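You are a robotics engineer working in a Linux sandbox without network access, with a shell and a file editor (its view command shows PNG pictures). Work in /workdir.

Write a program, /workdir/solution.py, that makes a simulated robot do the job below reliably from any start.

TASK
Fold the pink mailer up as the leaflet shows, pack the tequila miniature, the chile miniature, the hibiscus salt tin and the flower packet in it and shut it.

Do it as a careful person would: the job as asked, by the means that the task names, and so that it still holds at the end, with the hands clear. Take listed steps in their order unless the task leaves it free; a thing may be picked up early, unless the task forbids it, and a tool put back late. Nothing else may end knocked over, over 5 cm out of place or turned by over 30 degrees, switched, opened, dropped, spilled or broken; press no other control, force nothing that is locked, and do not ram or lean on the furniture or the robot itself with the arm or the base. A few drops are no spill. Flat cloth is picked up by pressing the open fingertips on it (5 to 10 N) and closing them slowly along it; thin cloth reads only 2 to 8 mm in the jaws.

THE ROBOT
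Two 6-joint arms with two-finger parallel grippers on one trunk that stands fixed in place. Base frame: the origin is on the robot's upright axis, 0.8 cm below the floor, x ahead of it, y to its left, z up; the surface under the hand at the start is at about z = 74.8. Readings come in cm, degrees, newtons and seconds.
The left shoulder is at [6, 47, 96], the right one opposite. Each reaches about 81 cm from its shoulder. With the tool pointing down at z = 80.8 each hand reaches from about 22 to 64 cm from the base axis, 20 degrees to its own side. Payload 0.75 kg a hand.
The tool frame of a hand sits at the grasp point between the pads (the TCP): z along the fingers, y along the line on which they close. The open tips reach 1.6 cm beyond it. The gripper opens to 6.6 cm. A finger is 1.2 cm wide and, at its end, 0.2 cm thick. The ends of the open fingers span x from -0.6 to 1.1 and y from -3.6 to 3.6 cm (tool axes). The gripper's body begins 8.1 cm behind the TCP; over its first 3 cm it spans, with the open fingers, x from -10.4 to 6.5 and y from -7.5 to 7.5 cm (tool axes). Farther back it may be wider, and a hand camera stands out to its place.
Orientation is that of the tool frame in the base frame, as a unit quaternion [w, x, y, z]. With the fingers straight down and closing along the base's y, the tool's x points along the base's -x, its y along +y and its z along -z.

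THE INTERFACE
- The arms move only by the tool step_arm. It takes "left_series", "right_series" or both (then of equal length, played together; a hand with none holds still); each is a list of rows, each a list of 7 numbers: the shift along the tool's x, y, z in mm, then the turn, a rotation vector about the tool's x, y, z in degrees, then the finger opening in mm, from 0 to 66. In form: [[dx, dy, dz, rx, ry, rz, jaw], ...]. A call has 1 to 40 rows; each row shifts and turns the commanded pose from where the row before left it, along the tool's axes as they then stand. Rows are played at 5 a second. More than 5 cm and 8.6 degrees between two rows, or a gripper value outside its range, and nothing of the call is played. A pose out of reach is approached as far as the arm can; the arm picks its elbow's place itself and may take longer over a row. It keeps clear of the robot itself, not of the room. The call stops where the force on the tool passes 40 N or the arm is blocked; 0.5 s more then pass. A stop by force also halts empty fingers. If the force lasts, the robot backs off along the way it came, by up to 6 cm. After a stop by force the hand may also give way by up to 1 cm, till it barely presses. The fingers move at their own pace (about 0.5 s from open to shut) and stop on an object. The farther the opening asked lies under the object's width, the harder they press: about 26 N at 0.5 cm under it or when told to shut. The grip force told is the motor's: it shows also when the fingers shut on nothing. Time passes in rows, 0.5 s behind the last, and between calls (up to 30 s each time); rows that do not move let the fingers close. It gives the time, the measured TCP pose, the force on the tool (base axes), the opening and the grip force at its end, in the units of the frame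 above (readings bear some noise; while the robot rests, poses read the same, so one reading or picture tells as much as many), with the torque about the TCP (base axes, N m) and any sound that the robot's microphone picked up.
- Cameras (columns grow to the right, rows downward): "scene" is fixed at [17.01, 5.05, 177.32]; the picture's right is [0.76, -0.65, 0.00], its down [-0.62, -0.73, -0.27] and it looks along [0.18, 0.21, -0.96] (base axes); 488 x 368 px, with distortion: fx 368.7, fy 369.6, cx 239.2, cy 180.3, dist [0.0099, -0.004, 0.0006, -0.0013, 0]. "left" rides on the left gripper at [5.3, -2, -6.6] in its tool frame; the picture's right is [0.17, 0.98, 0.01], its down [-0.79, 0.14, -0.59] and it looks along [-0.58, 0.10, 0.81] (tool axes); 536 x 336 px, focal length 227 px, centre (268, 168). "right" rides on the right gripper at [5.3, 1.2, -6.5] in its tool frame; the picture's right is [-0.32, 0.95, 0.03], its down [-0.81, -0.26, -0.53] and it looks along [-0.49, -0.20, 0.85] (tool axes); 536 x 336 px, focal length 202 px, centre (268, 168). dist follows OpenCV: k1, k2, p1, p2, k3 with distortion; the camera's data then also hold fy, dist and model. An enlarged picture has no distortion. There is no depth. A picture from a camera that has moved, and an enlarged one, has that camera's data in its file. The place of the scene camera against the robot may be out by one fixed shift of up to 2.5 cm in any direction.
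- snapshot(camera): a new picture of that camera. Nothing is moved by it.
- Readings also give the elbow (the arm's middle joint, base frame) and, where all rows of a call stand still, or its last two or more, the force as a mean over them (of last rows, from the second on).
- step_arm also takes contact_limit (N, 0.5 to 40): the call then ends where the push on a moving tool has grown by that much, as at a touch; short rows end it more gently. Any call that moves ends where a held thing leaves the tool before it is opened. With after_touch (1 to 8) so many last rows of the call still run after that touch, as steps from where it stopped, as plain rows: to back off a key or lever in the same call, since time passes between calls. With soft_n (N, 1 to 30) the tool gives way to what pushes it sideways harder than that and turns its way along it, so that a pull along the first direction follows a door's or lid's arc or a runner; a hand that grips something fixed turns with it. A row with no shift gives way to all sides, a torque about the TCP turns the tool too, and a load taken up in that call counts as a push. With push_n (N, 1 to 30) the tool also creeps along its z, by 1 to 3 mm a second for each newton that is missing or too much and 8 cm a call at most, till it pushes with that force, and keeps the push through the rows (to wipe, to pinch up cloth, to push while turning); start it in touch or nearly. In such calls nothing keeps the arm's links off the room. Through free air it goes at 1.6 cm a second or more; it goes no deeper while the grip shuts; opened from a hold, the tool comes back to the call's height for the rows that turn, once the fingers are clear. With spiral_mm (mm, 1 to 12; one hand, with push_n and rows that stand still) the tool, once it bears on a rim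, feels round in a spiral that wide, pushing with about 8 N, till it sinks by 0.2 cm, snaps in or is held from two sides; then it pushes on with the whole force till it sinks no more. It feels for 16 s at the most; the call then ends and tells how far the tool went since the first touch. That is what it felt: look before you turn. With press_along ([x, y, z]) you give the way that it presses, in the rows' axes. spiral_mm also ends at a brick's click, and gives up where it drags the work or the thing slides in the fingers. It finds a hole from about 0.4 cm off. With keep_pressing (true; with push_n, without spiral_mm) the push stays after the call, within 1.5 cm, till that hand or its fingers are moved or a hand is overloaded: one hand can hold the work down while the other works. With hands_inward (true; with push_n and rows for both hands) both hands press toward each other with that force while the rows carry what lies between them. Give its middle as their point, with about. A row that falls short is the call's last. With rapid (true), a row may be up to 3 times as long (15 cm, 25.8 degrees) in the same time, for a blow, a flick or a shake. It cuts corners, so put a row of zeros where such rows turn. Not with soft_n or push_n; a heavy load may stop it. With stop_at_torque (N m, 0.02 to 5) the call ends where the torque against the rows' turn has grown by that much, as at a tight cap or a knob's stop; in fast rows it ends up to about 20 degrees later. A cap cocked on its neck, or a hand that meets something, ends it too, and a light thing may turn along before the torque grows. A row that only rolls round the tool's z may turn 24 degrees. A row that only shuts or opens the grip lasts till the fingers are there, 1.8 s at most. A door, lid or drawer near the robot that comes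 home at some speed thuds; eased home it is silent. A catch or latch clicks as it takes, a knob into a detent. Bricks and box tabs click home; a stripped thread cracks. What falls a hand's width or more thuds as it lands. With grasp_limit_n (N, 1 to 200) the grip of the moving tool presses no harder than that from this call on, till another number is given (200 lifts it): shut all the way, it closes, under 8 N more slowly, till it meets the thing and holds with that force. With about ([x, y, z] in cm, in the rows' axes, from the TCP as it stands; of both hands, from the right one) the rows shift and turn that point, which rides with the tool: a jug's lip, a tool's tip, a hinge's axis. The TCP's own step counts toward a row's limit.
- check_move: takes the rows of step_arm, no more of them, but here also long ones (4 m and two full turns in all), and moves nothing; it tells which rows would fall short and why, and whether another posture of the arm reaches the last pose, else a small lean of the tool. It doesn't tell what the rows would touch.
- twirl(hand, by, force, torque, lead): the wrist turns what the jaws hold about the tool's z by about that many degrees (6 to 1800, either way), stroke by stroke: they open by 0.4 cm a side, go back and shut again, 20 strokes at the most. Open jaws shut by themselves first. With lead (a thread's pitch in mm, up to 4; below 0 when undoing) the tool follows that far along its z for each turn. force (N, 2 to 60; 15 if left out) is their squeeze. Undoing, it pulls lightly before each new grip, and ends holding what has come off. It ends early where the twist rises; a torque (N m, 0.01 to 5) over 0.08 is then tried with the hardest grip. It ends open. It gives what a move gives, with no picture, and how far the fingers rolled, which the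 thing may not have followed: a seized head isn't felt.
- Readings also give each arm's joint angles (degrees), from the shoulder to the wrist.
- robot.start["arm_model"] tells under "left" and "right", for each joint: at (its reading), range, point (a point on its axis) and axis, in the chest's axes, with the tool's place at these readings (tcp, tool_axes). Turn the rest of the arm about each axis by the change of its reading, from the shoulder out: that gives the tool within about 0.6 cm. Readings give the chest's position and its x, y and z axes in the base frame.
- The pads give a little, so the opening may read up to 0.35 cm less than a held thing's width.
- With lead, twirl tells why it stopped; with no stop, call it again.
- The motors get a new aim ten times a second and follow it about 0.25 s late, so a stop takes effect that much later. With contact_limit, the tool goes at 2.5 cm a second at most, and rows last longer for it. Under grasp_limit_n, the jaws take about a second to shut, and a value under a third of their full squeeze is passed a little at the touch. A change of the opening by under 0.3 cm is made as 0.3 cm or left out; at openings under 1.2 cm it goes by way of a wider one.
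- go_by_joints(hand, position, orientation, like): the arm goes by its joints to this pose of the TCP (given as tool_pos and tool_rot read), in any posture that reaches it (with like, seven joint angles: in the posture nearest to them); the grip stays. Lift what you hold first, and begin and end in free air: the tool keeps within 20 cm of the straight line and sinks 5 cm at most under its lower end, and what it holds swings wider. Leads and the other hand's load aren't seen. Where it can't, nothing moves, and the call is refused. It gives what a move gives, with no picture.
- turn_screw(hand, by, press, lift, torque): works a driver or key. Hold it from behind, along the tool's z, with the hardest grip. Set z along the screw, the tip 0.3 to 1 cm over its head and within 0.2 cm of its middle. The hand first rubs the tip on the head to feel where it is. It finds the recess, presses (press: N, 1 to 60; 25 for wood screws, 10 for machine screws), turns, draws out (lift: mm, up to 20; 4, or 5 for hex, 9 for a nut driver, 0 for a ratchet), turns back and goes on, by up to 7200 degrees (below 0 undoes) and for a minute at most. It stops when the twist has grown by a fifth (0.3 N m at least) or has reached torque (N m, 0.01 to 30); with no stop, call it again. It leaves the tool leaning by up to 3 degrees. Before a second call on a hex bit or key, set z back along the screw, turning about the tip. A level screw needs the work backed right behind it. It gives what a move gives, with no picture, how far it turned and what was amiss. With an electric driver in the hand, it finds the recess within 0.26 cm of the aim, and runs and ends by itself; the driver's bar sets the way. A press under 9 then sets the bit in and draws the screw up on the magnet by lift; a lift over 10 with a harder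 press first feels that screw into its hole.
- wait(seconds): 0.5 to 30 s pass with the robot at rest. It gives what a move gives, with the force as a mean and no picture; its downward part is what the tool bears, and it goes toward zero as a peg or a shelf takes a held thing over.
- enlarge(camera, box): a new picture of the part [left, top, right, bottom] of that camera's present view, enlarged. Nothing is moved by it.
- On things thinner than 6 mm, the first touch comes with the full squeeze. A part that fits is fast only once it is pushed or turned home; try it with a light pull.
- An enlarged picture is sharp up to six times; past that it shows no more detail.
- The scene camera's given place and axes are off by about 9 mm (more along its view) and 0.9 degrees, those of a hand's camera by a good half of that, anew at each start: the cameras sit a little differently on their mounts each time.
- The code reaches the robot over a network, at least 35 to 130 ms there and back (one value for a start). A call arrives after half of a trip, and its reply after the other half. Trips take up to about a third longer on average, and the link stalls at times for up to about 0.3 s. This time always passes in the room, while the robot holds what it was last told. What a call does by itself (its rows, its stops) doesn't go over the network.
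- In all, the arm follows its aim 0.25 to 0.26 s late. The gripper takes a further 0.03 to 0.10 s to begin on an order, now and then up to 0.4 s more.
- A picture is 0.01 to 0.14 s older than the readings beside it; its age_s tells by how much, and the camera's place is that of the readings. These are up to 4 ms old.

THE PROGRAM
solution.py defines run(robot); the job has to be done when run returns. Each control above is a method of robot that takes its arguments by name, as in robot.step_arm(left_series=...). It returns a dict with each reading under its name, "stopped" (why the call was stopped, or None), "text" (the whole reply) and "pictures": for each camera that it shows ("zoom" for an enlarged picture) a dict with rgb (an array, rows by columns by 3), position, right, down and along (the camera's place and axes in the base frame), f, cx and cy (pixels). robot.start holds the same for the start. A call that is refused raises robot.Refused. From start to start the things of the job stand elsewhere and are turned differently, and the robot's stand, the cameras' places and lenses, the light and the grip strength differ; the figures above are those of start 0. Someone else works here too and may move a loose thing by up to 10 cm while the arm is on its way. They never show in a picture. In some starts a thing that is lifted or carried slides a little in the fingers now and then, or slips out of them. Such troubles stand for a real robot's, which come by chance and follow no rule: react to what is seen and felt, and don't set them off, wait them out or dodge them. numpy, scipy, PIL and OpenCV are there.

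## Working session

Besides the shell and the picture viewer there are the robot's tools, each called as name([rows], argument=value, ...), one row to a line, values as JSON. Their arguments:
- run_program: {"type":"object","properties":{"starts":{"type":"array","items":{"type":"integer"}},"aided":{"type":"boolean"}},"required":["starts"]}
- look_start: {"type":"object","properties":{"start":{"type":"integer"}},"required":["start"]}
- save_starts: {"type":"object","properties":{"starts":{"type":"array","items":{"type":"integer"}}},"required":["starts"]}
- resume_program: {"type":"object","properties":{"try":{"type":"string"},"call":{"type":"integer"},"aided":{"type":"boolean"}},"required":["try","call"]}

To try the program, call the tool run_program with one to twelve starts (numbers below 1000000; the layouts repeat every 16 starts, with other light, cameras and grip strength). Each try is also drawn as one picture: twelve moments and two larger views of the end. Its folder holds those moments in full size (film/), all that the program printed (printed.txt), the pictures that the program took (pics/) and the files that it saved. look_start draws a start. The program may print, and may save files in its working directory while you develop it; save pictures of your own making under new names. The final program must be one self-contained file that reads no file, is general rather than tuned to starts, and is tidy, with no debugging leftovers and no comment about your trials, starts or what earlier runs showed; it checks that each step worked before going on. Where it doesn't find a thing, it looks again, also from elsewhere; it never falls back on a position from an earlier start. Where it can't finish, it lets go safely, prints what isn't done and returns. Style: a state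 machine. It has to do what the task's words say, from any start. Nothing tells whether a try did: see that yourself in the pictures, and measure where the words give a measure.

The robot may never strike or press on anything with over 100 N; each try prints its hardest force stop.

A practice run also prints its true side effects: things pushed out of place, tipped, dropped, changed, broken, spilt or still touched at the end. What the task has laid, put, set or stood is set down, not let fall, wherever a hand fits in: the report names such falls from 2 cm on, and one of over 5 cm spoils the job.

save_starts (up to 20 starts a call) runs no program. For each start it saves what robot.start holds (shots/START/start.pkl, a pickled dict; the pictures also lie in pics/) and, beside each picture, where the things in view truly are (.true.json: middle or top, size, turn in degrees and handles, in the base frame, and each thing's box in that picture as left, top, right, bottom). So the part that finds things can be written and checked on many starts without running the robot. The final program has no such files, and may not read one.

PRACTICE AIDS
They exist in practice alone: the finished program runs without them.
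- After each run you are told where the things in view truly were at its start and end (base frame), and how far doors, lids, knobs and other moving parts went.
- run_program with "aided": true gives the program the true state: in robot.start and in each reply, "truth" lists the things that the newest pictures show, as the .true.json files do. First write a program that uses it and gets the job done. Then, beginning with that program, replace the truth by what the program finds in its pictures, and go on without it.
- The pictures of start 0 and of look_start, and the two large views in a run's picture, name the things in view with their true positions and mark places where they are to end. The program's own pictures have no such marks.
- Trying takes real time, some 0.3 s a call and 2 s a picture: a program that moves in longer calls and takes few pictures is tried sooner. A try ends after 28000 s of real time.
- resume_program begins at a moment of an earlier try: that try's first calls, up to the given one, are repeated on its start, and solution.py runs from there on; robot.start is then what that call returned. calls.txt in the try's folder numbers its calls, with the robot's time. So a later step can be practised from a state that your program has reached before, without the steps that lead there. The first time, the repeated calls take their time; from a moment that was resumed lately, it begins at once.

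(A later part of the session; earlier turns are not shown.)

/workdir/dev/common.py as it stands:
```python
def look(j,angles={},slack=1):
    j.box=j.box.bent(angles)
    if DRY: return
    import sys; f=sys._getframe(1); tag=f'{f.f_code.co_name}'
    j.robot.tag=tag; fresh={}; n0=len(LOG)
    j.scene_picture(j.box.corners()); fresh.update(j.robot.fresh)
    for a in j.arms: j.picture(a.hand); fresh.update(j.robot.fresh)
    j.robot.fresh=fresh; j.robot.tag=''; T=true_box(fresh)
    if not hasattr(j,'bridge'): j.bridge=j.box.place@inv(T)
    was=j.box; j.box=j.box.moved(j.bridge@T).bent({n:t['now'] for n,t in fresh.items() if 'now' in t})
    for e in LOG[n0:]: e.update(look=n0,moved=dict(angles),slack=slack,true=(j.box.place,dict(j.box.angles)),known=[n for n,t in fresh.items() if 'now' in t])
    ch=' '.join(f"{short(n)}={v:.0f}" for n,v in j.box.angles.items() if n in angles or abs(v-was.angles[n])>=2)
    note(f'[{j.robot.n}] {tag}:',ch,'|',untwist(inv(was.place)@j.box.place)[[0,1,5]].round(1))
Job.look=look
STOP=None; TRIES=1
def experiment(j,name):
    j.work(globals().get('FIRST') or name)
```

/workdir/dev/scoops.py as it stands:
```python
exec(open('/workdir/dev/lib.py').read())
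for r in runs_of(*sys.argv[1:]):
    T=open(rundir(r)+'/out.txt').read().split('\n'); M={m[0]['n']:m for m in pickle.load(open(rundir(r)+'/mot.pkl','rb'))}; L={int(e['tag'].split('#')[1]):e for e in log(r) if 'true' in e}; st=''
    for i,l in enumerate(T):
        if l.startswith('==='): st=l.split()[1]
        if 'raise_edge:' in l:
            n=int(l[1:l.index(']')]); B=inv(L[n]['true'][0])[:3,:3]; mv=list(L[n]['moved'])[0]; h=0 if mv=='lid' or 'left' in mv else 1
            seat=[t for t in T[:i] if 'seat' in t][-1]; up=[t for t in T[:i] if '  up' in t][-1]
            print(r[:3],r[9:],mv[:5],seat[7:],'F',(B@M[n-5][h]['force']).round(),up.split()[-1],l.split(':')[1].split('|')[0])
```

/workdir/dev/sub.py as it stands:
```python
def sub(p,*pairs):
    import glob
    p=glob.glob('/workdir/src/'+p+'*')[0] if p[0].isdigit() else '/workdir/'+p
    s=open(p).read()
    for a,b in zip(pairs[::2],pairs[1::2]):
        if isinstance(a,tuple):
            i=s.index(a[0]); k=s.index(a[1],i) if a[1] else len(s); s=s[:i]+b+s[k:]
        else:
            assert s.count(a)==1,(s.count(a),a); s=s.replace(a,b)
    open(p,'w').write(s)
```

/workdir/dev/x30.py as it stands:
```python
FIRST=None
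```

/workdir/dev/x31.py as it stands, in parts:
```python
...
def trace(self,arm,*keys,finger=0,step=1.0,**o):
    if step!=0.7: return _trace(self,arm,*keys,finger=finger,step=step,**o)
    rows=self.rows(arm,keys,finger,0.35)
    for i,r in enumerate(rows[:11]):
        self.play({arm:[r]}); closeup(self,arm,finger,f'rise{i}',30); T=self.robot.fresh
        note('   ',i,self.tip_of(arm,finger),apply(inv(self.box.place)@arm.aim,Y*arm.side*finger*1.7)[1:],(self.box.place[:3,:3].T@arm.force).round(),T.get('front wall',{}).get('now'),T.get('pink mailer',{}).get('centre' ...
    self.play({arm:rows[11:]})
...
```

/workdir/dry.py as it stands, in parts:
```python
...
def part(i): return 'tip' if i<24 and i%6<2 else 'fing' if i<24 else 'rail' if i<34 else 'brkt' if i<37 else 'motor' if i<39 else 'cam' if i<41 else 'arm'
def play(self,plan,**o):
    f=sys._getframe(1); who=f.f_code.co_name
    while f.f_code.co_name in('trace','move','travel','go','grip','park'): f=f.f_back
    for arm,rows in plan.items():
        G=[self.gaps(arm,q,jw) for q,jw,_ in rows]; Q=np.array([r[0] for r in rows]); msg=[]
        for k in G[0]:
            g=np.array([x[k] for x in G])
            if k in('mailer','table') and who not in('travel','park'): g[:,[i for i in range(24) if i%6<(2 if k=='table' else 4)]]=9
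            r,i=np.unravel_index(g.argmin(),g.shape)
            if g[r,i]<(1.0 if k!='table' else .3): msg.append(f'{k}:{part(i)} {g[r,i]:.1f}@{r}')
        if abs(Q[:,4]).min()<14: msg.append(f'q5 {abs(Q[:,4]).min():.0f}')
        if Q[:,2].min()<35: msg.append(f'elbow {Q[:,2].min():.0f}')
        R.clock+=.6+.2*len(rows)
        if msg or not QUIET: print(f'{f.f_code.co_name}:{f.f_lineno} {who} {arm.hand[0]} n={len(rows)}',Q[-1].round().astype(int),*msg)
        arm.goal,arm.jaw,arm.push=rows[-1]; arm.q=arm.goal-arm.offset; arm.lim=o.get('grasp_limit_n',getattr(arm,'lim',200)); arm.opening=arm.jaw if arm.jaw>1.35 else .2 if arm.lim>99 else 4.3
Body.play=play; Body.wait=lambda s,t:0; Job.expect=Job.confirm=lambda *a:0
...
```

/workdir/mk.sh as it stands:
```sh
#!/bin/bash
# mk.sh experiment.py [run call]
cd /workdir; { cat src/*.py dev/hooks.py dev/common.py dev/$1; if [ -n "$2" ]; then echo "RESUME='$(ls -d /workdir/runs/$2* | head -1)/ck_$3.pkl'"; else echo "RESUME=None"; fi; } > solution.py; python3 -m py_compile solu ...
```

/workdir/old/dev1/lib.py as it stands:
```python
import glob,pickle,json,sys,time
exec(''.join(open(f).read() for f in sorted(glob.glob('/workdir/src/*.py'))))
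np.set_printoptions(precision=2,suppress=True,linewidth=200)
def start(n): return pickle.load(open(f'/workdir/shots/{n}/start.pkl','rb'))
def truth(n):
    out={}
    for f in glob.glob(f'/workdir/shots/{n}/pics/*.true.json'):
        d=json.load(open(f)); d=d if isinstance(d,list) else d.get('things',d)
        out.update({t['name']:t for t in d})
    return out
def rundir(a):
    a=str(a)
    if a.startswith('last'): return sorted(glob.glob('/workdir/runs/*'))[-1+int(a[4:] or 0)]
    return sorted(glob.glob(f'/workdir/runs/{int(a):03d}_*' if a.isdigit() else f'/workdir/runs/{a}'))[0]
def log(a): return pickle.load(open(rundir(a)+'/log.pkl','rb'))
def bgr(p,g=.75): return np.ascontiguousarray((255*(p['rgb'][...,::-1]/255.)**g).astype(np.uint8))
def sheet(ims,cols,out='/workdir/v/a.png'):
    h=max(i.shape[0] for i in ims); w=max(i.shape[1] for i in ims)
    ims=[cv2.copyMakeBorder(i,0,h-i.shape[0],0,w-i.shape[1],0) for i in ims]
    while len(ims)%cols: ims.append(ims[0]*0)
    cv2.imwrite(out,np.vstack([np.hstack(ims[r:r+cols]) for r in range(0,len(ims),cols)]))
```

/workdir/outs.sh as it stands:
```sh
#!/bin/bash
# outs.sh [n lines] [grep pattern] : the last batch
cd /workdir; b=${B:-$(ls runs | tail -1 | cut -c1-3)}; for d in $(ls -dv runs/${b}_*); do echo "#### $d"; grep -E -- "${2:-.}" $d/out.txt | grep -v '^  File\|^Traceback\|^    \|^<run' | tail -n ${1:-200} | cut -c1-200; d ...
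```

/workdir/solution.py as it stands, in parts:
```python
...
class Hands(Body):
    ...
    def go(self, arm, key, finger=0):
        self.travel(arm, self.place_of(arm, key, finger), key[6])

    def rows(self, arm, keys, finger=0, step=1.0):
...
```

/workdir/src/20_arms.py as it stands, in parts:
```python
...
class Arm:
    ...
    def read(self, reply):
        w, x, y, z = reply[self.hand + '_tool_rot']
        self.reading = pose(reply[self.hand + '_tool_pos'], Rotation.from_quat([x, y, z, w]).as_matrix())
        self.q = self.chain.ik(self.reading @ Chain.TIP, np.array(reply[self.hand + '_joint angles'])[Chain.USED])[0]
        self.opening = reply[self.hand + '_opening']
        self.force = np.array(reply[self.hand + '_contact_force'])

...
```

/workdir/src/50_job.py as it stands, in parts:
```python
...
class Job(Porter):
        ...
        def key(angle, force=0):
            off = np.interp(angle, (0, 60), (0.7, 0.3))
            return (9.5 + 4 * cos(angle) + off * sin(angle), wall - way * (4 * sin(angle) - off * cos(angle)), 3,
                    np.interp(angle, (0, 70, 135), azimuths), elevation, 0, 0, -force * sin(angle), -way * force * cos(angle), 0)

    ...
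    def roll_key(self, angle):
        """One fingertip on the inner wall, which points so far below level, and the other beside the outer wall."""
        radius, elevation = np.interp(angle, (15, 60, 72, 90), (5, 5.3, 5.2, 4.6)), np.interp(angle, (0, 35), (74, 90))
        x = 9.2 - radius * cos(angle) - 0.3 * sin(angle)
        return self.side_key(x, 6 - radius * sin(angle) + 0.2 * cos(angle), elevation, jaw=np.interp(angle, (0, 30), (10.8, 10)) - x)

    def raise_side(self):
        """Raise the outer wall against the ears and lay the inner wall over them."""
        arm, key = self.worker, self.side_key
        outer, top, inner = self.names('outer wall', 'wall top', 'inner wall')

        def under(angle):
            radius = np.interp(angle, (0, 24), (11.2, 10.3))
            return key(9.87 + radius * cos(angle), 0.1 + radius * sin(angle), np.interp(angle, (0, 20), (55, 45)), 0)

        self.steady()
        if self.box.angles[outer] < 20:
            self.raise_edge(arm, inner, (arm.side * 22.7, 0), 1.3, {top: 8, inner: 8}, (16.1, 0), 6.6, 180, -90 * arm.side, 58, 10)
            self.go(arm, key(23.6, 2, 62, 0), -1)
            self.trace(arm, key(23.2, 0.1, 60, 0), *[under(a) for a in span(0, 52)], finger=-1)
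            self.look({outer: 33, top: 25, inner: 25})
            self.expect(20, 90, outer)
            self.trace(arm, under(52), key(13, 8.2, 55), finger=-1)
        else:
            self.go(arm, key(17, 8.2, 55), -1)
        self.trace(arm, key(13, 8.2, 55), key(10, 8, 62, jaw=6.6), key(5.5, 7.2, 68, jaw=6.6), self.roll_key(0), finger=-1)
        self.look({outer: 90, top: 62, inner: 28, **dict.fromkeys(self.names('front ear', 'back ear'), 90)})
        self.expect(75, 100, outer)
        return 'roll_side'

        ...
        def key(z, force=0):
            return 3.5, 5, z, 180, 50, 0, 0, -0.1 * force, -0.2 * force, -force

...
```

```bash
cd /workdir && python3 - <<'E'
exec(open('dev/sub.py').read())
sub('50',"self.trace(arm, under(52), key(13, 8.2, 55), finger=-1)","self.trace(arm, under(52), key(14, 7.8, 60, -35), finger=-1)",
"self.go(arm, key(17, 8.2, 55), -1)","self.go(arm, key(18, 7.8, 60, -35), -1)",
"key(13, 8.2, 55), key(10, 8, 62, jaw=6.6), key(5.5, 7.2, 68, jaw=6.6)","key(14, 7.8, 60, -35), key(10, 7.4, 76, -75, 6.6), key(6, 6.9, 76, jaw=6.6)",
"(0, 35), (74, 90))","(0, 35), (76, 90))")
sub('dry.py',"        arm.goal,arm.jaw,arm.push=rows[-1];","        self.heard+='click'; arm.goal,arm.jaw,arm.push=rows[-1];",
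"if g[r,i]<(1.0 if k!='table' else .3)","if g[r,i]<(.3 if k=='table' else -.5 if part(i) in('fing','tip') else 1)")
E
./mk.sh x30.py 072_start1 133; ./dry.py -q 2>&1 | grep -v "take_up" | tail -50
```

```text
== front_wall
scoop:1057 trace r n=37 [55 46 65  4 61 65] hand:rail 0.9@36
scoop:1059 trace r n=6 [53 41 80  4 53 63] hand:rail 0.9@0
front_wall:1527 trace r n=22 [  54   42  100  129   27 -146] mailer:cam 0.7@21
== back_wall
back_wall:1558 travel l n=7 [  9  41 116  84  71 -66] mailer:rail 0.3@5
back_wall:1559 trace l n=16 [ 32  29 113  81  46 -39] mailer:motor -3.6@10
back_wall:1560 trace l n=8 [ 38  30 108  71  39 -26] mailer:rail -1.1@0
back_wall:1562 trace l n=13 [ 17  33 118  87  66 -59] mailer:motor -3.3@9
== turn
== turn
== front_ear
== back_ear
pinch:1004 move l n=6 [  16   36  114   85   55 -144] mailer:rail 0.4@5
pinch:1006 grip l n=2 [  16   36  114   85   55 -144] mailer:fing -0.7@0
steady:1614 trace l n=1 [  16   35  116   86   55 -145] mailer:fing -1.3@0
== raise_side
raise_side:1664 travel r n=16 [ 42  26 116  51  27 -92] room:cam -0.0@14
raise_side:1665 trace r n=23 [  45   25  112   77   31 -110] room:cam 0.0@0
== roll_side
roll_side:1689 trace r n=7 [  61   55   57    0   69 -119] mailer:fing -0.7@6
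relax:352 relax r n=2 [  61   55   57    0   69 -119] mailer:fing -0.7@0
roll_side:1692 grip r n=2 [  61   55   57    0   69 -119] mailer:fing -0.7@0
== front_ear
unpinch:1019 grip l n=2 [  16   35  116   86   55 -145] mailer:brkt 0.2@0
== back_ear
== raise_side
== roll_side
roll_side:1689 trace l n=7 [  44   26  114    0   40 -136] mailer:fing -0.7@6
relax:352 relax l n=2 [  44   26  114    0   40 -136] mailer:fing -0.7@0
roll_side:1692 grip l n=2 [  44   26  114    0   40 -136] mailer:fing -0.7@0
== shift_box
== pack
== pack
set_down:1283 set_down r n=48 [  62   58   46   -4   74 -117] mailer:rail -0.0@20
set_down:1285 move r n=3 [  62   58   47   -4   73 -117] mailer:cam 0.2@2
set_down:1290 grip r n=2 [  62   58   47   -4   73 -117] mailer:cam 0.2@0
pack:1747 move r n=8 [  63   51   47   -4   80 -116] mailer:cam 0.5@0
== pack
== pack
== pack
== wings
== tuck
== shut
shut:1834 trace l n=6 [ 71  26 106 -50  41   8] mailer:fing -0.6@4
== done
time 518.7999999999998 cpu 22.222198914
```

```bash
cd /workdir && ./mk.sh x30.py; df -h /workdir | tail -1; du -sh runs
```

```text
/dev/vda        252G  4.7G   77G   6% /
3.2G	runs
```

run_program(starts=[16,17,18,21,4,6,8], aided=true)

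```text
start 16: the program ran to its end; ended at 1194 s after 709 calls; force stops 0; side effects: none; picture: runs/074_start16/film.png
truly, at the start (base frame, cm): pink mailer middle [42.5, 23.2, 75.0], turned 86.0 degrees; tequila miniature middle [30.9, -17.4, 75.7], turned 110.0 degrees; pink mailer inside top [42.1, 23.2, 75.1], turned 86.0 degrees; chile miniature middle [24.7, 41.4, 75.7], turned 115.0 degrees; hibiscus salt tin middle [53.7, -7.2, 75.7], turned 24.0 degrees; flower packet middle [60.6, 41.6, 75.8], turned -106.0 degrees; pink mailer left inner wall middle [41.0, 3.6, 75.0], turned to 0.0 degrees (shut 90.0, open 0.0); pink mailer right back ear middle [34.6, 35.9, 75.0], turned to 0.0 degrees (shut 90.0, open 0.0); pink mailer left back ear middle [32.8, 11.8, 75.0], turned to 0.0 degrees (shut 90.0, open 0.0); pink mailer left wall top middle [41.3, 6.9, 75.0], turned to 0.0 degrees (shut 90.0, open 0.0); pink mailer right lid wing middle [25.5, 35.4, 75.0], turned to 0.0 degrees (shut 90.0, open 0.0); pink mailer left lid wing middle [23.9, 13.6, 75.0], turned to 0.0 degrees (shut 90.0, open 0.0); pink mailer right wall top middle [43.7, 39.4, 75.0], turned to 0.0 degrees (shut 90.0, open 0.0); pink mailer right inner wall middle [43.9, 42.8, 75.0], turned to 0.0 degrees (shut 90.0, open 0.0); pink mailer right outer wall middle [43.4, 36.1, 75.0], turned to -0.0 degrees (shut 90.0, open 0.0); pink mailer left outer wall middle [41.5, 10.3, 75.0], turned to -0.0 degrees (shut 90.0, open 0.0)
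truly, at the end (base frame, cm): pink mailer middle [34.7, 5.5, 75.0], turned -95.0 degrees; pink mailer right wall top middle [33.8, -4.0, 81.1], turned to 84.7 degrees (shut 90.0, open 0.0); pink mailer left wall top middle [35.7, 15.0, 81.1], turned to 80.4 degrees (shut 90.0, open 0.0); pink mailer right front ear middle [30.5, -3.6, 77.9], turned to 89.5 degrees (shut 90.0, open 0.0); pink mailer right outer wall middle [33.8, -4.3, 78.1], turned to 89.6 degrees (shut 90.0, open 0.0); pink mailer right lid wing middle [33.9, -3.2, 78.6], turned to 89.0 degrees (shut 90.0, open 0.0); pink mailer right inner wall middle [33.9, -3.6, 78.1], turned to 94.6 degrees (shut 90.0, open 0.0); pink mailer left outer wall middle [35.7, 15.3, 78.1], turned to 89.6 degrees (shut 90.0, open 0.0); pink mailer left front ear middle [32.4, 15.3, 77.9], turned to 89.5 degrees (shut 90.0, open 0.0); pink mailer left inner wall middle [35.6, 14.6, 78.2], turned to 98.8 degrees (shut 90.0, open 0.0); pink mailer left lid wing middle [35.6, 14.2, 78.6], turned to 89.0 degrees (shut 90.0, open 0.0); pink mailer lid middle [34.8, 5.5, 80.8], turned to 91.1 degrees (shut 90.0, open 0.0); pink mailer front wall middle [28.8, 6.1, 78.0], turned to 89.1 degrees (shut 90.0, open 0.0); pink mailer tuck flap middle [29.1, 6.1, 77.9], turned to 88.5 degrees (shut 90.0, open 0.0)
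truly, parts that move: pink mailer left inner wall turns from 90 (shut) to 0 (open) degrees: 0 at the start, 0 to 110.8 on the way, 98.8 at the end; pink mailer right back ear turns from 90 (shut) to 0 (open) degrees: 0 at the start, -13.7 to 142.2 on the way, 89.5 at the end; pink mailer left back ear turns from 90 (shut) to 0 (open) degrees: 0 at the start, -13.7 to 139 on the way, 89.5 at the end; pink mailer left wall top turns from 90 (shut) to 0 (open) degrees: 0 at the start, 0 to 98.2 on the way, 80.4 at the end; pink mailer right lid wing turns from 90 (shut) to 0 (open) degrees: 0 at the start, 0 to 90.3 on the way, 89 at the end; pink mailer left lid wing turns from 90 (shut) to 0 (open) degrees: 0 at the start, -2.7 to 90 on the way, 89 at the end; pink mailer right wall top turns from 90 (shut) to 0 (open) degrees: 0 at the start, 0 to 98.6 on the way, 84.7 at the end; pink mailer right inner wall turns from 90 (shut) to 0 (open) degrees: 0 at the start, 0 to 110.3 on the way, 94.6 at the end
clear: the flower packet is not where it was
front_wall: the front wall does not come up

start 17: the program ran to its end; ended at 875 s after 621 calls; force stops 0; side effects: none; picture: runs/074_start17/film.png
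truly, at the start (base frame, cm): pink mailer middle [30.9, 24.3, 75.1], turned -102.0 degrees; tequila miniature middle [36.8, -13.8, 75.8], turned 98.0 degrees; pink mailer inside top [31.3, 24.2, 75.3], turned -102.0 degrees; chile miniature middle [43.0, -0.8, 75.8], turned -175.0 degrees; hibiscus salt tin middle [32.1, 51.8, 75.8], turned 100.0 degrees; flower packet middle [39.8, 55.1, 75.9], turned 7.0 degrees; pink mailer right inner wall middle [26.9, 5.1, 75.1], turned to 0.0 degrees (shut 90.0, open 0.0); pink mailer right back ear middle [37.0, 10.6, 75.1], turned to 0.0 degrees (shut 90.0, open 0.0); pink mailer right wall top middle [27.6, 8.4, 75.1], turned to 0.0 degrees (shut 90.0, open 0.0); pink mailer right outer wall middle [28.3, 11.7, 75.1], turned to -0.0 degrees (shut 90.0, open 0.0); pink mailer right lid wing middle [46.1, 9.9, 75.1], turned to 0.0 degrees (shut 90.0, open 0.0); pink mailer right front ear middle [19.8, 14.3, 75.1], turned to -0.0 degrees (shut 90.0, open 0.0); pink mailer back wall middle [39.7, 22.5, 75.1], turned to -0.0 degrees (shut 90.0, open 0.0); pink mailer left front ear middle [24.8, 38.0, 75.1], turned to -0.0 degrees (shut 90.0, open 0.0); pink mailer left outer wall middle [33.6, 36.9, 75.1], turned to -0.0 degrees (shut 90.0, open 0.0); pink mailer lid middle [48.3, 20.6, 75.1], turned to -0.0 degrees (shut 90.0, open 0.0)
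truly, at the end (base frame, cm): pink mailer middle [34.7, 7.7, 75.1], turned -90.0 degrees; tequila miniature middle [35.2, 4.1, 76.1], turned 94.0 degrees; pink mailer inside top [35.1, 7.7, 75.3], turned -90.0 degrees; chile miniature middle [35.1, 4.1, 77.8], turned 91.0 degrees; hibiscus salt tin middle [32.3, 50.5, 75.8], turned 100.0 degrees; flower packet middle [39.8, 55.1, 75.9], turned 7.0 degrees; pink mailer left lid wing middle [40.9, 18.7, 87.0], turned to -0.1 degrees (shut 90.0, open 0.0); pink mailer right lid wing middle [41.1, -3.3, 87.0], turned to 0.0 degrees (shut 90.0, open 0.0); pink mailer left wall top middle [34.6, 17.2, 81.3], turned to 83.9 degrees (shut 90.0, open 0.0); pink mailer right wall top middle [34.7, -1.9, 81.3], turned to 82.6 degrees (shut 90.0, open 0.0); pink mailer tuck flap middle [41.7, 7.7, 95.3], turned to -1.2 degrees (shut 90.0, open 0.0); pink mailer left outer wall middle [34.6, 17.5, 78.2], turned to 89.6 degrees (shut 90.0, open 0.0); pink mailer left inner wall middle [34.6, 16.8, 78.3], turned to 95.3 degrees (shut 90.0, open 0.0); pink mailer left front ear middle [31.3, 17.1, 78.1], turned to 89.5 degrees (shut 90.0, open 0.0); pink mailer left back ear middle [37.9, 17.2, 78.0], turned to 89.5 degrees (shut 90.0, open 0.0); pink mailer right outer wall middle [34.7, -2.2, 78.2], turned to 89.6 degrees (shut 90.0, open 0.0)
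truly, parts that move: pink mailer right inner wall turns from 90 (shut) to 0 (open) degrees: 0 at the start, 0 to 109.7 on the way, 96.6 at the end; pink mailer right back ear turns from 90 (shut) to 0 (open) degrees: 0 at the start, -12.7 to 147.5 on the way, 89.5 at the end; pink mailer right wall top turns from 90 (shut) to 0 (open) degrees: 0 at the start, 0 to 98.9 on the way, 82.6 at the end; pink mailer right outer wall turns from 90 (shut) to 0 (open) degrees: -0 at the start, -0 to 90.4 on the way, 89.6 at the end; pink mailer right lid wing turns from 90 (shut) to 0 (open) degrees: 0 at the start, 0 to 0 on the way, 0 at the end; pink mailer right front ear turns from 90 (shut) to 0 (open) degrees: -0 at the start, -17.4 to 152.5 on the way, 89.5 at the end; pink mailer back wall turns from 90 (shut) to 0 (open) degrees: -0 at the start, -0 to 142.1 on the way, 90 at the end; pink mailer left front ear turns from 90 (shut) to 0 (open) degrees: -0 at the start, -17.4 to 151.3 on the way, 89.5 at the end
pack: the hibiscus salt tin is not where it was
pack: the hibiscus salt tin is not where it was
pack: the hibiscus salt tin is not where it was
pack: the hibiscus salt tin is not where it was
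pack: the hibiscus salt tin is not where it was
pack: the hibiscus salt tin is not where it was
pack: the hibiscus salt tin is not where it was
pack: the hibiscus salt tin is not where it was
pack: the hibiscus salt tin is not where it was
pack: the hibiscus salt tin is not where it was
Not done: the step "pack" and those after it.

start 18: the program ran to its end; ended at 1259 s after 880 calls; force stops 0; side effects: none; picture: runs/074_start18/film.png
truly, at the start (base frame, cm): pink mailer middle [33.3, 10.9, 75.0], turned -62.0 degrees; tequila miniature middle [39.2, 41.6, 75.7], turned 13.0 degrees; pink mailer inside top [33.7, 11.1, 75.1], turned -62.0 degrees; chile miniature middle [47.6, -13.5, 75.7], turned 60.0 degrees; hibiscus salt tin middle [55.8, 39.6, 75.8], turned -11.0 degrees; flower packet middle [30.3, -12.3, 75.8], turned -153.0 degrees; pink mailer right front ear middle [31.3, -3.9, 75.0], turned to -0.0 degrees (shut 90.0, open 0.0); pink mailer right outer wall middle [39.5, -0.4, 75.0], turned to -0.0 degrees (shut 90.0, open 0.0); pink mailer right wall top middle [41.1, -3.4, 75.0], turned to 0.0 degrees (shut 90.0, open 0.0); pink mailer right inner wall middle [42.7, -6.3, 75.0], turned to 0.0 degrees (shut 90.0, open 0.0); pink mailer front wall middle [25.5, 6.7, 75.0], turned to 0.0 degrees (shut 90.0, open 0.0); pink mailer right back ear middle [46.8, 4.5, 75.0], turned to 0.0 degrees (shut 90.0, open 0.0); pink mailer back wall middle [41.2, 15.2, 75.0], turned to -0.0 degrees (shut 90.0, open 0.0); pink mailer left back ear middle [35.3, 25.8, 75.0], turned to 0.0 degrees (shut 90.0, open 0.0); pink mailer right lid wing middle [54.2, 9.8, 75.0], turned to 0.0 degrees (shut 90.0, open 0.0); pink mailer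 left outer wall middle [27.2, 22.3, 75.0], turned to -0.0 degrees (shut 90.0, open 0.0)
truly, at the end (base frame, cm): pink mailer middle [36.0, 8.5, 75.0], turned -87.0 degrees; tequila miniature middle [35.2, 47.1, 75.7], turned 74.0 degrees; pink mailer inside top [36.4, 8.5, 75.1], turned -87.0 degrees; chile miniature middle [50.4, -14.9, 75.7], turned 124.0 degrees; hibiscus salt tin middle [55.8, 39.6, 75.8], turned -11.0 degrees; flower packet middle [23.2, -16.5, 75.8], turned -90.0 degrees; pink mailer left lid wing middle [43.3, 19.9, 86.7], turned to -0.2 degrees (shut 90.0, open 0.0); pink mailer left inner wall middle [34.9, 28.1, 75.1], turned to 0.8 degrees (shut 90.0, open 0.0); pink mailer left wall top middle [35.1, 24.8, 75.0], turned to 0.7 degrees (shut 90.0, open 0.0); pink mailer right lid wing middle [44.5, -2.0, 86.7], turned to 0.1 degrees (shut 90.0, open 0.0); pink mailer left front ear middle [28.8, 20.2, 77.9], turned to -10.3 degrees (shut 90.0, open 0.0); pink mailer left back ear middle [41.7, 21.0, 77.9], turned to -5.8 degrees (shut 90.0, open 0.0); pink mailer tuck flap middle [45.9, 9.1, 94.8], turned to -1.2 degrees (shut 90.0, open 0.0); pink mailer right inner wall middle [37.1, -11.0, 75.7], turned to 14.2 degrees (shut 90.0, open 0.0); pink mailer left outer wall middle [35.3, 21.4, 75.0], turned to 0.1 degrees (shut 90.0, open 0.0); pink mailer right front ear middle [33.1, -1.1, 78.0], turned to 90.4 degrees (shut 90.0, open 0.0)
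truly, parts that move: pink mailer right front ear turns from 90 (shut) to 0 (open) degrees: -0 at the start, -23.4 to 151.9 on the way, 90.4 at the end; pink mailer right outer wall turns from 90 (shut) to 0 (open) degrees: -0 at the start, -0 to 0.4 on the way, 0.3 at the end; pink mailer right wall top turns from 90 (shut) to 0 (open) degrees: 0 at the start, -1.6 to 14.4 on the way, -1.4 at the end; pink mailer right inner wall turns from 90 (shut) to 0 (open) degrees: 0 at the start, -0.1 to 47.3 on the way, 14.2 at the end; pink mailer front wall turns from 90 (shut) to 0 (open) degrees: 0 at the start, 0 to 146.3 on the way, 87.2 at the end; pink mailer right back ear turns from 90 (shut) to 0 (open) degrees: 0 at the start, -20 to 147.2 on the way, 87.9 at the end; pink mailer back wall turns from 90 (shut) to 0 (open) degrees: -0 at the start, -0.3 to 144.7 on the way, 84.2 at the end; pink mailer left back ear turns from 90 (shut) to 0 (open) degrees: 0 at the start, -20 to 1.3 on the way, -5.8 at the end
clear: the tequila miniature is not where it was
raise_side: the right outer wall stands at 0 degrees
raise_side: the right outer wall stands at 0 degrees
Not done: the step "raise_side" and those after it.

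start 21: the program ran to its end; ended at 955 s after 571 calls; force stops 0; side effects: none; picture: runs/074_start21/film.png
truly, at the start (base frame, cm): pink mailer middle [35.3, 15.9, 74.5], turned -137.0 degrees; tequila miniature middle [23.3, -16.3, 75.3], turned -89.0 degrees; pink mailer inside top [35.6, 15.7, 74.6], turned -137.0 degrees; chile miniature middle [29.8, 41.2, 75.3], turned -125.0 degrees; hibiscus salt tin middle [46.4, 44.7, 75.2], turned -153.0 degrees; flower packet middle [48.7, -14.7, 75.3], turned -135.0 degrees; pink mailer right back ear middle [32.4, 1.3, 74.5], turned to 0.0 degrees (shut 90.0, open 0.0); pink mailer right wall top middle [23.3, 4.9, 74.5], turned to 0.0 degrees (shut 90.0, open 0.0); pink mailer right outer wall middle [25.8, 7.2, 74.5], turned to -0.0 degrees (shut 90.0, open 0.0); pink mailer right inner wall middle [20.9, 2.7, 74.5], turned to 0.0 degrees (shut 90.0, open 0.0); pink mailer right lid wing middle [39.3, -4.6, 74.5], turned to 0.0 degrees (shut 90.0, open 0.0); pink mailer back wall middle [41.4, 9.4, 74.5], turned to -0.0 degrees (shut 90.0, open 0.0); pink mailer left front ear middle [38.2, 30.6, 74.5], turned to -0.0 degrees (shut 90.0, open 0.0); pink mailer lid middle [47.3, 2.9, 74.5], turned to -0.0 degrees (shut 90.0, open 0.0); pink mailer front wall middle [29.3, 22.5, 74.5], turned to 0.0 degrees (shut 90.0, open 0.0); pink mailer left wall top middle [47.3, 27.0, 74.5], turned to 0.0 degrees (shut 90.0, open 0.0)
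truly, at the end (base frame, cm): pink mailer middle [35.3, 5.9, 74.5], turned -94.0 degrees; pink mailer right wall top middle [34.6, -3.6, 80.6], turned to 88.0 degrees (shut 90.0, open 0.0); pink mailer left wall top middle [35.9, 15.4, 80.6], turned to 82.7 degrees (shut 90.0, open 0.0); pink mailer right front ear middle [31.3, -3.4, 77.4], turned to 89.5 degrees (shut 90.0, open 0.0); pink mailer right outer wall middle [34.6, -4.0, 77.5], turned to 89.5 degrees (shut 90.0, open 0.0); pink mailer right lid wing middle [34.7, -2.8, 78.1], turned to 89.0 degrees (shut 90.0, open 0.0); pink mailer right inner wall middle [34.7, -3.2, 77.6], turned to 91.3 degrees (shut 90.0, open 0.0); pink mailer left outer wall middle [35.9, 15.7, 77.5], turned to 89.6 degrees (shut 90.0, open 0.0); pink mailer left lid wing middle [35.8, 14.6, 78.1], turned to 89.0 degrees (shut 90.0, open 0.0); pink mailer left inner wall middle [35.8, 15.0, 77.7], turned to 96.6 degrees (shut 90.0, open 0.0); pink mailer lid middle [35.3, 5.9, 80.3], turned to 91.1 degrees (shut 90.0, open 0.0); pink mailer front wall middle [29.3, 6.3, 77.5], turned to 89.2 degrees (shut 90.0, open 0.0); pink mailer tuck flap middle [29.6, 6.2, 77.4], turned to 88.5 degrees (shut 90.0, open 0.0)
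truly, parts that move: pink mailer right back ear turns from 90 (shut) to 0 (open) degrees: 0 at the start, -16.1 to 147.6 on the way, 89.5 at the end; pink mailer right wall top turns from 90 (shut) to 0 (open) degrees: 0 at the start, 0 to 97.7 on the way, 88 at the end; pink mailer right outer wall turns from 90 (shut) to 0 (open) degrees: -0 at the start, -0 to 90.4 on the way, 89.5 at the end; pink mailer right inner wall turns from 90 (shut) to 0 (open) degrees: 0 at the start, 0 to 111 on the way, 91.3 at the end; pink mailer right lid wing turns from 90 (shut) to 0 (open) degrees: 0 at the start, 0 to 90.6 on the way, 89 at the end; pink mailer back wall turns from 90 (shut) to 0 (open) degrees: -0 at the start, -0.4 to 143.3 on the way, 91.2 at the end; pink mailer left front ear turns from 90 (shut) to 0 (open) degrees: -0 at the start, -16.8 to 147.8 on the way, 89.5 at the end; pink mailer lid turns from 90 (shut) to 0 (open) degrees: -0 at the start, -22.3 to 91.1 on the way, 91.1 at the end

start 4: the program ran to its end; ended at 689 s after 468 calls; force stops 0; side effects: none; picture: runs/074_start4/film.png
truly, at the start (base frame, cm): pink mailer middle [28.6, 21.3, 74.5], turned -84.0 degrees; tequila miniature middle [31.5, 53.6, 75.2], turned 127.0 degrees; pink mailer inside top [29.0, 21.3, 74.7], turned -84.0 degrees; chile miniature middle [24.5, -16.0, 75.2], turned 130.0 degrees; hibiscus salt tin middle [48.5, -0.5, 75.3], turned -90.0 degrees; flower packet middle [45.0, 46.7, 75.3], turned -113.0 degrees; pink mailer right inner wall middle [30.8, 1.8, 74.5], turned to 0.0 degrees (shut 90.0, open 0.0); pink mailer right wall top middle [30.4, 5.1, 74.5], turned to 0.0 degrees (shut 90.0, open 0.0); pink mailer right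 outer wall middle [30.0, 8.5, 74.5], turned to -0.0 degrees (shut 90.0, open 0.0); pink mailer right front ear middle [21.2, 8.3, 74.5], turned to -0.0 degrees (shut 90.0, open 0.0); pink mailer right back ear middle [38.7, 10.2, 74.5], turned to 0.0 degrees (shut 90.0, open 0.0); pink mailer left back ear middle [36.0, 34.3, 74.5], turned to 0.0 degrees (shut 90.0, open 0.0); pink mailer left lid wing middle [45.1, 34.2, 74.5], turned to 0.0 degrees (shut 90.0, open 0.0); pink mailer left inner wall middle [26.4, 40.8, 74.5], turned to 0.0 degrees (shut 90.0, open 0.0); pink mailer left wall top middle [26.8, 37.5, 74.5], turned to 0.0 degrees (shut 90.0, open 0.0); pink mailer left outer wall middle [27.2, 34.1, 74.5], turned to -0.0 degrees (shut 90.0, open 0.0)
truly, at the end (base frame, cm): pink mailer middle [37.4, 9.6, 74.5], turned -89.0 degrees; tequila miniature middle [31.5, 53.6, 75.2], turned 127.0 degrees; pink mailer inside top [37.8, 9.6, 74.7], turned -89.0 degrees; chile miniature middle [24.5, -16.0, 75.2], turned 130.0 degrees; hibiscus salt tin middle [57.3, -11.5, 75.3], turned -120.0 degrees; flower packet middle [45.0, 46.7, 75.3], turned -113.0 degrees; pink mailer left lid wing middle [44.8, 20.7, 86.4], turned to 0.5 degrees (shut 90.0, open 0.0); pink mailer left inner wall middle [37.0, 29.2, 74.7], turned to 0.9 degrees (shut 90.0, open 0.0); pink mailer left wall top middle [37.1, 25.9, 74.6], turned to 0.8 degrees (shut 90.0, open 0.0); pink mailer left front ear middle [30.7, 21.5, 77.4], turned to -8.0 degrees (shut 90.0, open 0.0); vodka bottle middle [40.8, -48.5, 93.9], turned -41.0 degrees; pink mailer left back ear middle [43.4, 21.8, 77.4], turned to -0.8 degrees (shut 90.0, open 0.0); pink mailer tuck flap middle [46.5, 9.7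, 94.6], turned to -1.2 degrees (shut 90.0, open 0.0); pink mailer left outer wall middle [37.1, 22.5, 74.6], turned to 0.2 degrees (shut 90.0, open 0.0); pink mailer right lid wing middle [45.2, -1.3, 86.4], turned to 0.2 degrees (shut 90.0, open 0.0); pink mailer lid middle [45.0, 9.7, 86.3], turned to -3.2 degrees (shut 90.0, open 0.0)
truly, parts that move: pink mailer right inner wall turns from 90 (shut) to 0 (open) degrees: 0 at the start, -0.2 to 2.5 on the way, 0.2 at the end; pink mailer right wall top turns from 90 (shut) to 0 (open) degrees: 0 at the start, -0.2 to 2.6 on the way, 0.1 at the end; pink mailer right outer wall turns from 90 (shut) to 0 (open) degrees: -0 at the start, -0 to 3.1 on the way, 0.1 at the end; pink mailer right front ear turns from 90 (shut) to 0 (open) degrees: -0 at the start, -19.9 to 153 on the way, 90.2 at the end; pink mailer right back ear turns from 90 (shut) to 0 (open) degrees: 0 at the start, -14.7 to 1.2 on the way, -0.8 at the end; pink mailer left back ear turns from 90 (shut) to 0 (open) degrees: 0 at the start, -14.7 to 1.3 on the way, -0.8 at the end; pink mailer left lid wing turns from 90 (shut) to 0 (open) degrees: 0 at the start, 0 to 1.4 on the way, 0.5 at the end; pink mailer left inner wall turns from 90 (shut) to 0 (open) degrees: 0 at the start, 0 to 1.2 on the way, 0.9 at the end
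clear: the hibiscus salt tin is not where it was
back_ear: stopped in row 19 (right hand): the arm was blocked; the commanded pose is now the measured one
back_ear: stopped in row 20 (right hand): the arm was blocked; the commanded pose is now the measured one
Not done: the step "back_ear" and those after it.

start 6: the program ran to its end; ended at 165 s after 140 calls; force stops 0; side effects: none; picture: runs/074_start6/film.png
truly, at the start (base frame, cm): pink mailer middle [33.6, 8.9, 74.7], turned -71.0 degrees; tequila miniature middle [23.4, -11.4, 75.5], turned 0.0 degrees; pink mailer inside top [34.0, 9.0, 74.9], turned -71.0 degrees; chile miniature middle [33.5, 52.6, 75.5], turned 29.0 degrees; hibiscus salt tin middle [56.0, 29.7, 75.4], turned 24.0 degrees; flower packet middle [50.0, -9.4, 75.5], turned -162.0 degrees; pink mailer right outer wall middle [37.9, -3.3, 74.7], turned to -0.0 degrees (shut 90.0, open 0.0); pink mailer right wall top middle [39.0, -6.5, 74.7], turned to 0.0 degrees (shut 90.0, open 0.0); pink mailer right front ear middle [29.3, -5.5, 74.7], turned to -0.0 degrees (shut 90.0, open 0.0); pink mailer right inner wall middle [40.1, -9.7, 74.7], turned to 0.0 degrees (shut 90.0, open 0.0); pink mailer right back ear middle [45.9, 0.3, 74.7], turned to 0.0 degrees (shut 90.0, open 0.0); pink mailer front wall middle [25.2, 5.9, 74.7], turned to 0.0 degrees (shut 90.0, open 0.0); pink mailer back wall middle [42.1, 11.8, 74.7], turned to -0.0 degrees (shut 90.0, open 0.0); pink mailer right lid wing middle [54.1, 4.4, 74.7], turned to 0.0 degrees (shut 90.0, open 0.0); pink mailer left inner wall middle [27.1, 27.4, 74.7], turned to 0.0 degrees (shut 90.0, open 0.0); pink mailer left back ear middle [37.9, 23.2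, 74.7], turned to 0.0 degrees (shut 90.0, open 0.0)
truly, at the end (base frame, cm): pink mailer middle [33.6, 8.9, 74.7], turned -71.0 degrees; tequila miniature middle [23.4, -11.4, 75.5], turned 0.0 degrees; pink mailer inside top [34.0, 9.0, 74.9], turned -71.0 degrees; chile miniature middle [33.5, 52.6, 75.5], turned 29.0 degrees; hibiscus salt tin middle [59.8, 32.4, 75.4], turned -5.0 degrees; flower packet middle [50.0, -9.4, 75.5], turned -162.0 degrees; pink mailer left inner wall middle [27.1, 27.4, 74.7], turned to 0.0 degrees (shut 90.0, open 0.0); pink mailer left wall top middle [28.2, 24.2, 74.7], turned to 0.0 degrees (shut 90.0, open 0.0); pink mailer left back ear middle [37.9, 23.2, 74.7], turned to 0.0 degrees (shut 90.0, open 0.0); pink mailer left lid wing middle [46.8, 25.1, 74.7], turned to 0.0 degrees (shut 90.0, open 0.0); pink mailer left outer wall middle [29.3, 21.0, 74.7], turned to -0.0 degrees (shut 90.0, open 0.0); pink mailer right front ear middle [29.3, -5.5, 74.7], turned to -0.0 degrees (shut 90.0, open 0.0); pink mailer right inner wall middle [40.1, -9.7, 74.7], turned to 0.0 degrees (shut 90.0, open 0.0); pink mailer right wall top middle [39.0, -6.5, 74.7], turned to 0.0 degrees (shut 90.0, open 0.0); pink mailer right outer wall middle [37.9, -3.3, 74.7], turned to -0.0 degrees (shut 90.0, open 0.0); pink mailer left front ear middle [21.3, 17.4, 74.7], turned to -0.0 degrees (shut 90.0, open 0.0)
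truly, parts that move: pink mailer right outer wall turns from 90 (shut) to 0 (open) degrees: -0 at the start, -0 to -0 on the way, -0 at the end; pink mailer right wall top turns from 90 (shut) to 0 (open) degrees: 0 at the start, 0 to 0 on the way, 0 at the end; pink mailer right front ear turns from 90 (shut) to 0 (open) degrees: -0 at the start, -0 to -0 on the way, -0 at the end; pink mailer right inner wall turns from 90 (shut) to 0 (open) degrees: 0 at the start, 0 to 0 on the way, 0 at the end; pink mailer right back ear turns from 90 (shut) to 0 (open) degrees: 0 at the start, 0 to 0 on the way, 0 at the end; pink mailer front wall turns from 90 (shut) to 0 (open) degrees: 0 at the start, 0 to 0 on the way, 0 at the end; pink mailer back wall turns from 90 (shut) to 0 (open) degrees: -0 at the start, -0 to -0 on the way, -0 at the end; pink mailer right lid wing turns from 90 (shut) to 0 (open) degrees: 0 at the start, 0 to 0 on the way, 0 at the end
clear: the right hand cannot reach [50.4 -8.6 83.5]
clear: the right hand cannot reach [50.4 -8.6 83.5]
clear: the right hand cannot reach [50.4 -8.6 83.5]
clear: the right hand cannot reach [50.4 -8.6 83.5]
clear: the right hand cannot reach [50.4 -8.6 83.5]
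clear: the right hand cannot reach [50.4 -8.6 83.5]
clear: the right hand cannot reach [50.4 -8.6 83.5]
clear: the right hand cannot reach [50.4 -8.6 83.5]
clear: the right hand cannot reach [50.4 -8.6 83.5]
clear: the right hand cannot reach [50.4 -8.6 83.5]
Not done: the step "clear" and those after it.

start 8: the program ran to its end; ended at 1097 s after 729 calls; force stops 0; side effects: none; picture: runs/074_start8/film.png
truly, at the start (base frame, cm): pink mailer middle [36.3, 20.8, 74.6], turned -95.0 degrees; tequila miniature middle [40.8, 56.2, 75.4], turned -6.0 degrees; pink mailer inside top [36.7, 20.8, 74.7], turned -95.0 degrees; chile miniature middle [40.5, -20.8, 75.4], turned 90.0 degrees; hibiscus salt tin middle [39.1, 45.4, 75.3], turned 4.0 degrees; flower packet middle [24.4, -10.6, 75.3], turned 65.0 degrees; pink mailer left inner wall middle [38.0, 40.4, 74.6], turned to 0.0 degrees (shut 90.0, open 0.0); pink mailer left wall top middle [37.7, 37.1, 74.6], turned to 0.0 degrees (shut 90.0, open 0.0); pink mailer right inner wall middle [34.6, 1.3, 74.6], turned to 0.0 degrees (shut 90.0, open 0.0); pink mailer right wall top middle [34.8, 4.6, 74.6], turned to 0.0 degrees (shut 90.0, open 0.0); pink mailer left outer wall middle [37.4, 33.7, 74.6], turned to -0.0 degrees (shut 90.0, open 0.0); pink mailer right front ear middle [26.4, 9.5, 74.6], turned to -0.0 degrees (shut 90.0, open 0.0); pink mailer right outer wall middle [35.1, 8.0, 74.6], turned to -0.0 degrees (shut 90.0, open 0.0); pink mailer left back ear middle [46.1, 32.1, 74.6], turned to 0.0 degrees (shut 90.0, open 0.0); pink mailer left front ear middle [28.5, 33.7, 74.6], turned to -0.0 degrees (shut 90.0, open 0.0); pink mailer right back ear middle [44.0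, 8.0, 74.6], turned to 0.0 degrees (shut 90.0, open 0.0)
truly, at the end (base frame, cm): pink mailer middle [34.7, 6.2, 74.6], turned -92.0 degrees; pink mailer right wall top middle [34.4, -3.3, 80.7], turned to 82.1 degrees (shut 90.0, open 0.0); pink mailer left wall top middle [35.1, 15.7, 80.7], turned to 84.6 degrees (shut 90.0, open 0.0); pink mailer right front ear middle [31.1, -3.2, 77.5], turned to 89.5 degrees (shut 90.0, open 0.0); pink mailer right outer wall middle [34.4, -3.6, 77.6], turned to 89.6 degrees (shut 90.0, open 0.0); pink mailer right lid wing middle [34.4, -2.5, 78.2], turned to 89.0 degrees (shut 90.0, open 0.0); pink mailer right inner wall middle [34.4, -2.9, 77.8], turned to 97.2 degrees (shut 90.0, open 0.0); pink mailer left outer wall middle [35.1, 16.1, 77.6], turned to 89.6 degrees (shut 90.0, open 0.0); pink mailer left lid wing middle [35.1, 15.0, 78.2], turned to 89.0 degrees (shut 90.0, open 0.0); pink mailer left inner wall middle [35.0, 15.4, 77.7], turned to 94.8 degrees (shut 90.0, open 0.0); pink mailer lid middle [34.8, 6.2, 80.4], turned to 91.1 degrees (shut 90.0, open 0.0); pink mailer front wall middle [28.8, 6.4, 77.6], turned to 89.1 degrees (shut 90.0, open 0.0); pink mailer tuck flap middle [29.1, 6.4, 77.5], turned to 88.5 degrees (shut 90.0, open 0.0)
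truly, parts that move: pink mailer left inner wall turns from 90 (shut) to 0 (open) degrees: 0 at the start, 0 to 110.1 on the way, 94.8 at the end; pink mailer left wall top turns from 90 (shut) to 0 (open) degrees: 0 at the start, 0 to 98.9 on the way, 84.6 at the end; pink mailer right inner wall turns from 90 (shut) to 0 (open) degrees: 0 at the start, 0 to 109.9 on the way, 97.2 at the end; pink mailer right wall top turns from 90 (shut) to 0 (open) degrees: 0 at the start, 0 to 98.5 on the way, 82.1 at the end; pink mailer left outer wall turns from 90 (shut) to 0 (open) degrees: -0 at the start, -0 to 90.4 on the way, 89.6 at the end; pink mailer right front ear turns from 90 (shut) to 0 (open) degrees: -0 at the start, -22 to 153.2 on the way, 89.5 at the end; pink mailer right outer wall turns from 90 (shut) to 0 (open) degrees: -0 at the start, -0 to 90.4 on the way, 89.6 at the end; pink mailer left back ear turns from 90 (shut) to 0 (open) degrees: 0 at the start, -19.1 to 142 on the way, 89.5 at the end
clear: the hibiscus salt tin is not where it was
pack: the hibiscus salt tin is not where it was
pack: the hibiscus salt tin is not where it was
pack: the hibiscus salt tin is not where it was
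pack: the hibiscus salt tin is not where it was
```

```bash
cd /workdir && ./outs.sh 9 'TROUBLE|=== done|Error|clicks [^2]|rake'; python3 dev/scoops.py 74 | awk '{print $2,$3,$(NF-1),$NF}' | tr '\n' ';'; grep -c "  wall" runs/074*/out.txt
```

```text
#### runs/074_start4
TROUBLE clear the hibiscus salt tin is not where it was
TROUBLE back_ear stopped in row 19 (right hand): the arm was blocked; the commanded pose is now the measured one
TROUBLE back_ear stopped in row 20 (right hand): the arm was blocked; the commanded pose is now the measured one
#### runs/074_start6
TROUBLE clear the right hand cannot reach [50.4 -8.6 83.5]
TROUBLE clear the right hand cannot reach [50.4 -8.6 83.5]
TROUBLE clear the right hand cannot reach [50.4 -8.6 83.5]
TROUBLE clear the right hand cannot reach [50.4 -8.6 83.5]
TROUBLE clear the right hand cannot reach [50.4 -8.6 83.5]
TROUBLE clear the right hand cannot reach [50.4 -8.6 83.5]
TROUBLE clear the right hand cannot reach [50.4 -8.6 83.5]
TROUBLE clear the right hand cannot reach [50.4 -8.6 83.5]
TROUBLE clear the right hand cannot reach [50.4 -8.6 83.5]
#### runs/074_start8
TROUBLE clear the hibiscus salt tin is not where it was
TROUBLE pack the hibiscus salt tin is not where it was
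TROUBLE pack the hibiscus salt tin is not where it was
TROUBLE pack the hibiscus salt tin is not where it was
TROUBLE pack the hibiscus salt tin is not where it was
=== done at call 729, 1096s, cpu 29
#### runs/074_start16
TROUBLE clear the flower packet is not where it was
TROUBLE front_wall the front wall does not come up
=== done at call 709, 1194s, cpu 44
#### runs/074_start17
TROUBLE pack the hibiscus salt tin is not where it was
TROUBLE pack the hibiscus salt tin is not where it was
TROUBLE pack the hibiscus salt tin is not where it was
TROUBLE pack the hibiscus salt tin is not where it was
TROUBLE pack the hibiscus salt tin is not where it was
TROUBLE pack the hibiscus salt tin is not where it was
TROUBLE pack the hibiscus salt tin is not where it was
TROUBLE pack the hibiscus salt tin is not where it was
TROUBLE pack the hibiscus salt tin is not where it was
#### runs/074_start18
TROUBLE clear the tequila miniature is not where it was
TROUBLE raise_side the right outer wall stands at 0 degrees
TROUBLE raise_side the right outer wall stands at 0 degrees
#### runs/074_start21
=== done at call 571, 954s, cpu 23
08:37
16 lid -0.49 LID=8;16 front -1.03 FW=0;16 front -1.2 FW=0;16 front -0.99 FW=0;16 front -1.4 FW=0;16 front -1.34 FW=6;16 front -0.49 FW=22;16 right RWT=7 RIW=11;16 left LWT=14 LIW=4;17 lid -0.48 LID=6;17 front -1.14 FW=3;17 front -0.4 FW=18;17 right RWT=10 RIW=6;17 left LWT=13 LIW=-1;18 lid -0.5 LID=8;18 front -1.02 FW=7;18 front -0.21 FW=20;18 right RWT=-1 RIW=19;21 lid -1.73 LID=4;21 front -0.53 FW=20;21 right RWT=6 RIW=11;21 left LWT=5 LIW=14;4 lid -0.32 LID=6;4 front -0.34 FW=14;8 lid -0.4 LID=8;8 front -1.14 FW=3;8 front -1.37 FW=6;8 front -0.5 FW=22;8 right RWT=6 RIW=14;8 left LWT=16 LIW=3;runs/074_start16/out.txt:3
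runs/074_start17/out.txt:2
runs/074_start18/out.txt:0
runs/074_start21/out.txt:4
runs/074_start4/out.txt:0
runs/074_start6/out.txt:0
runs/074_start8/out.txt:3
```

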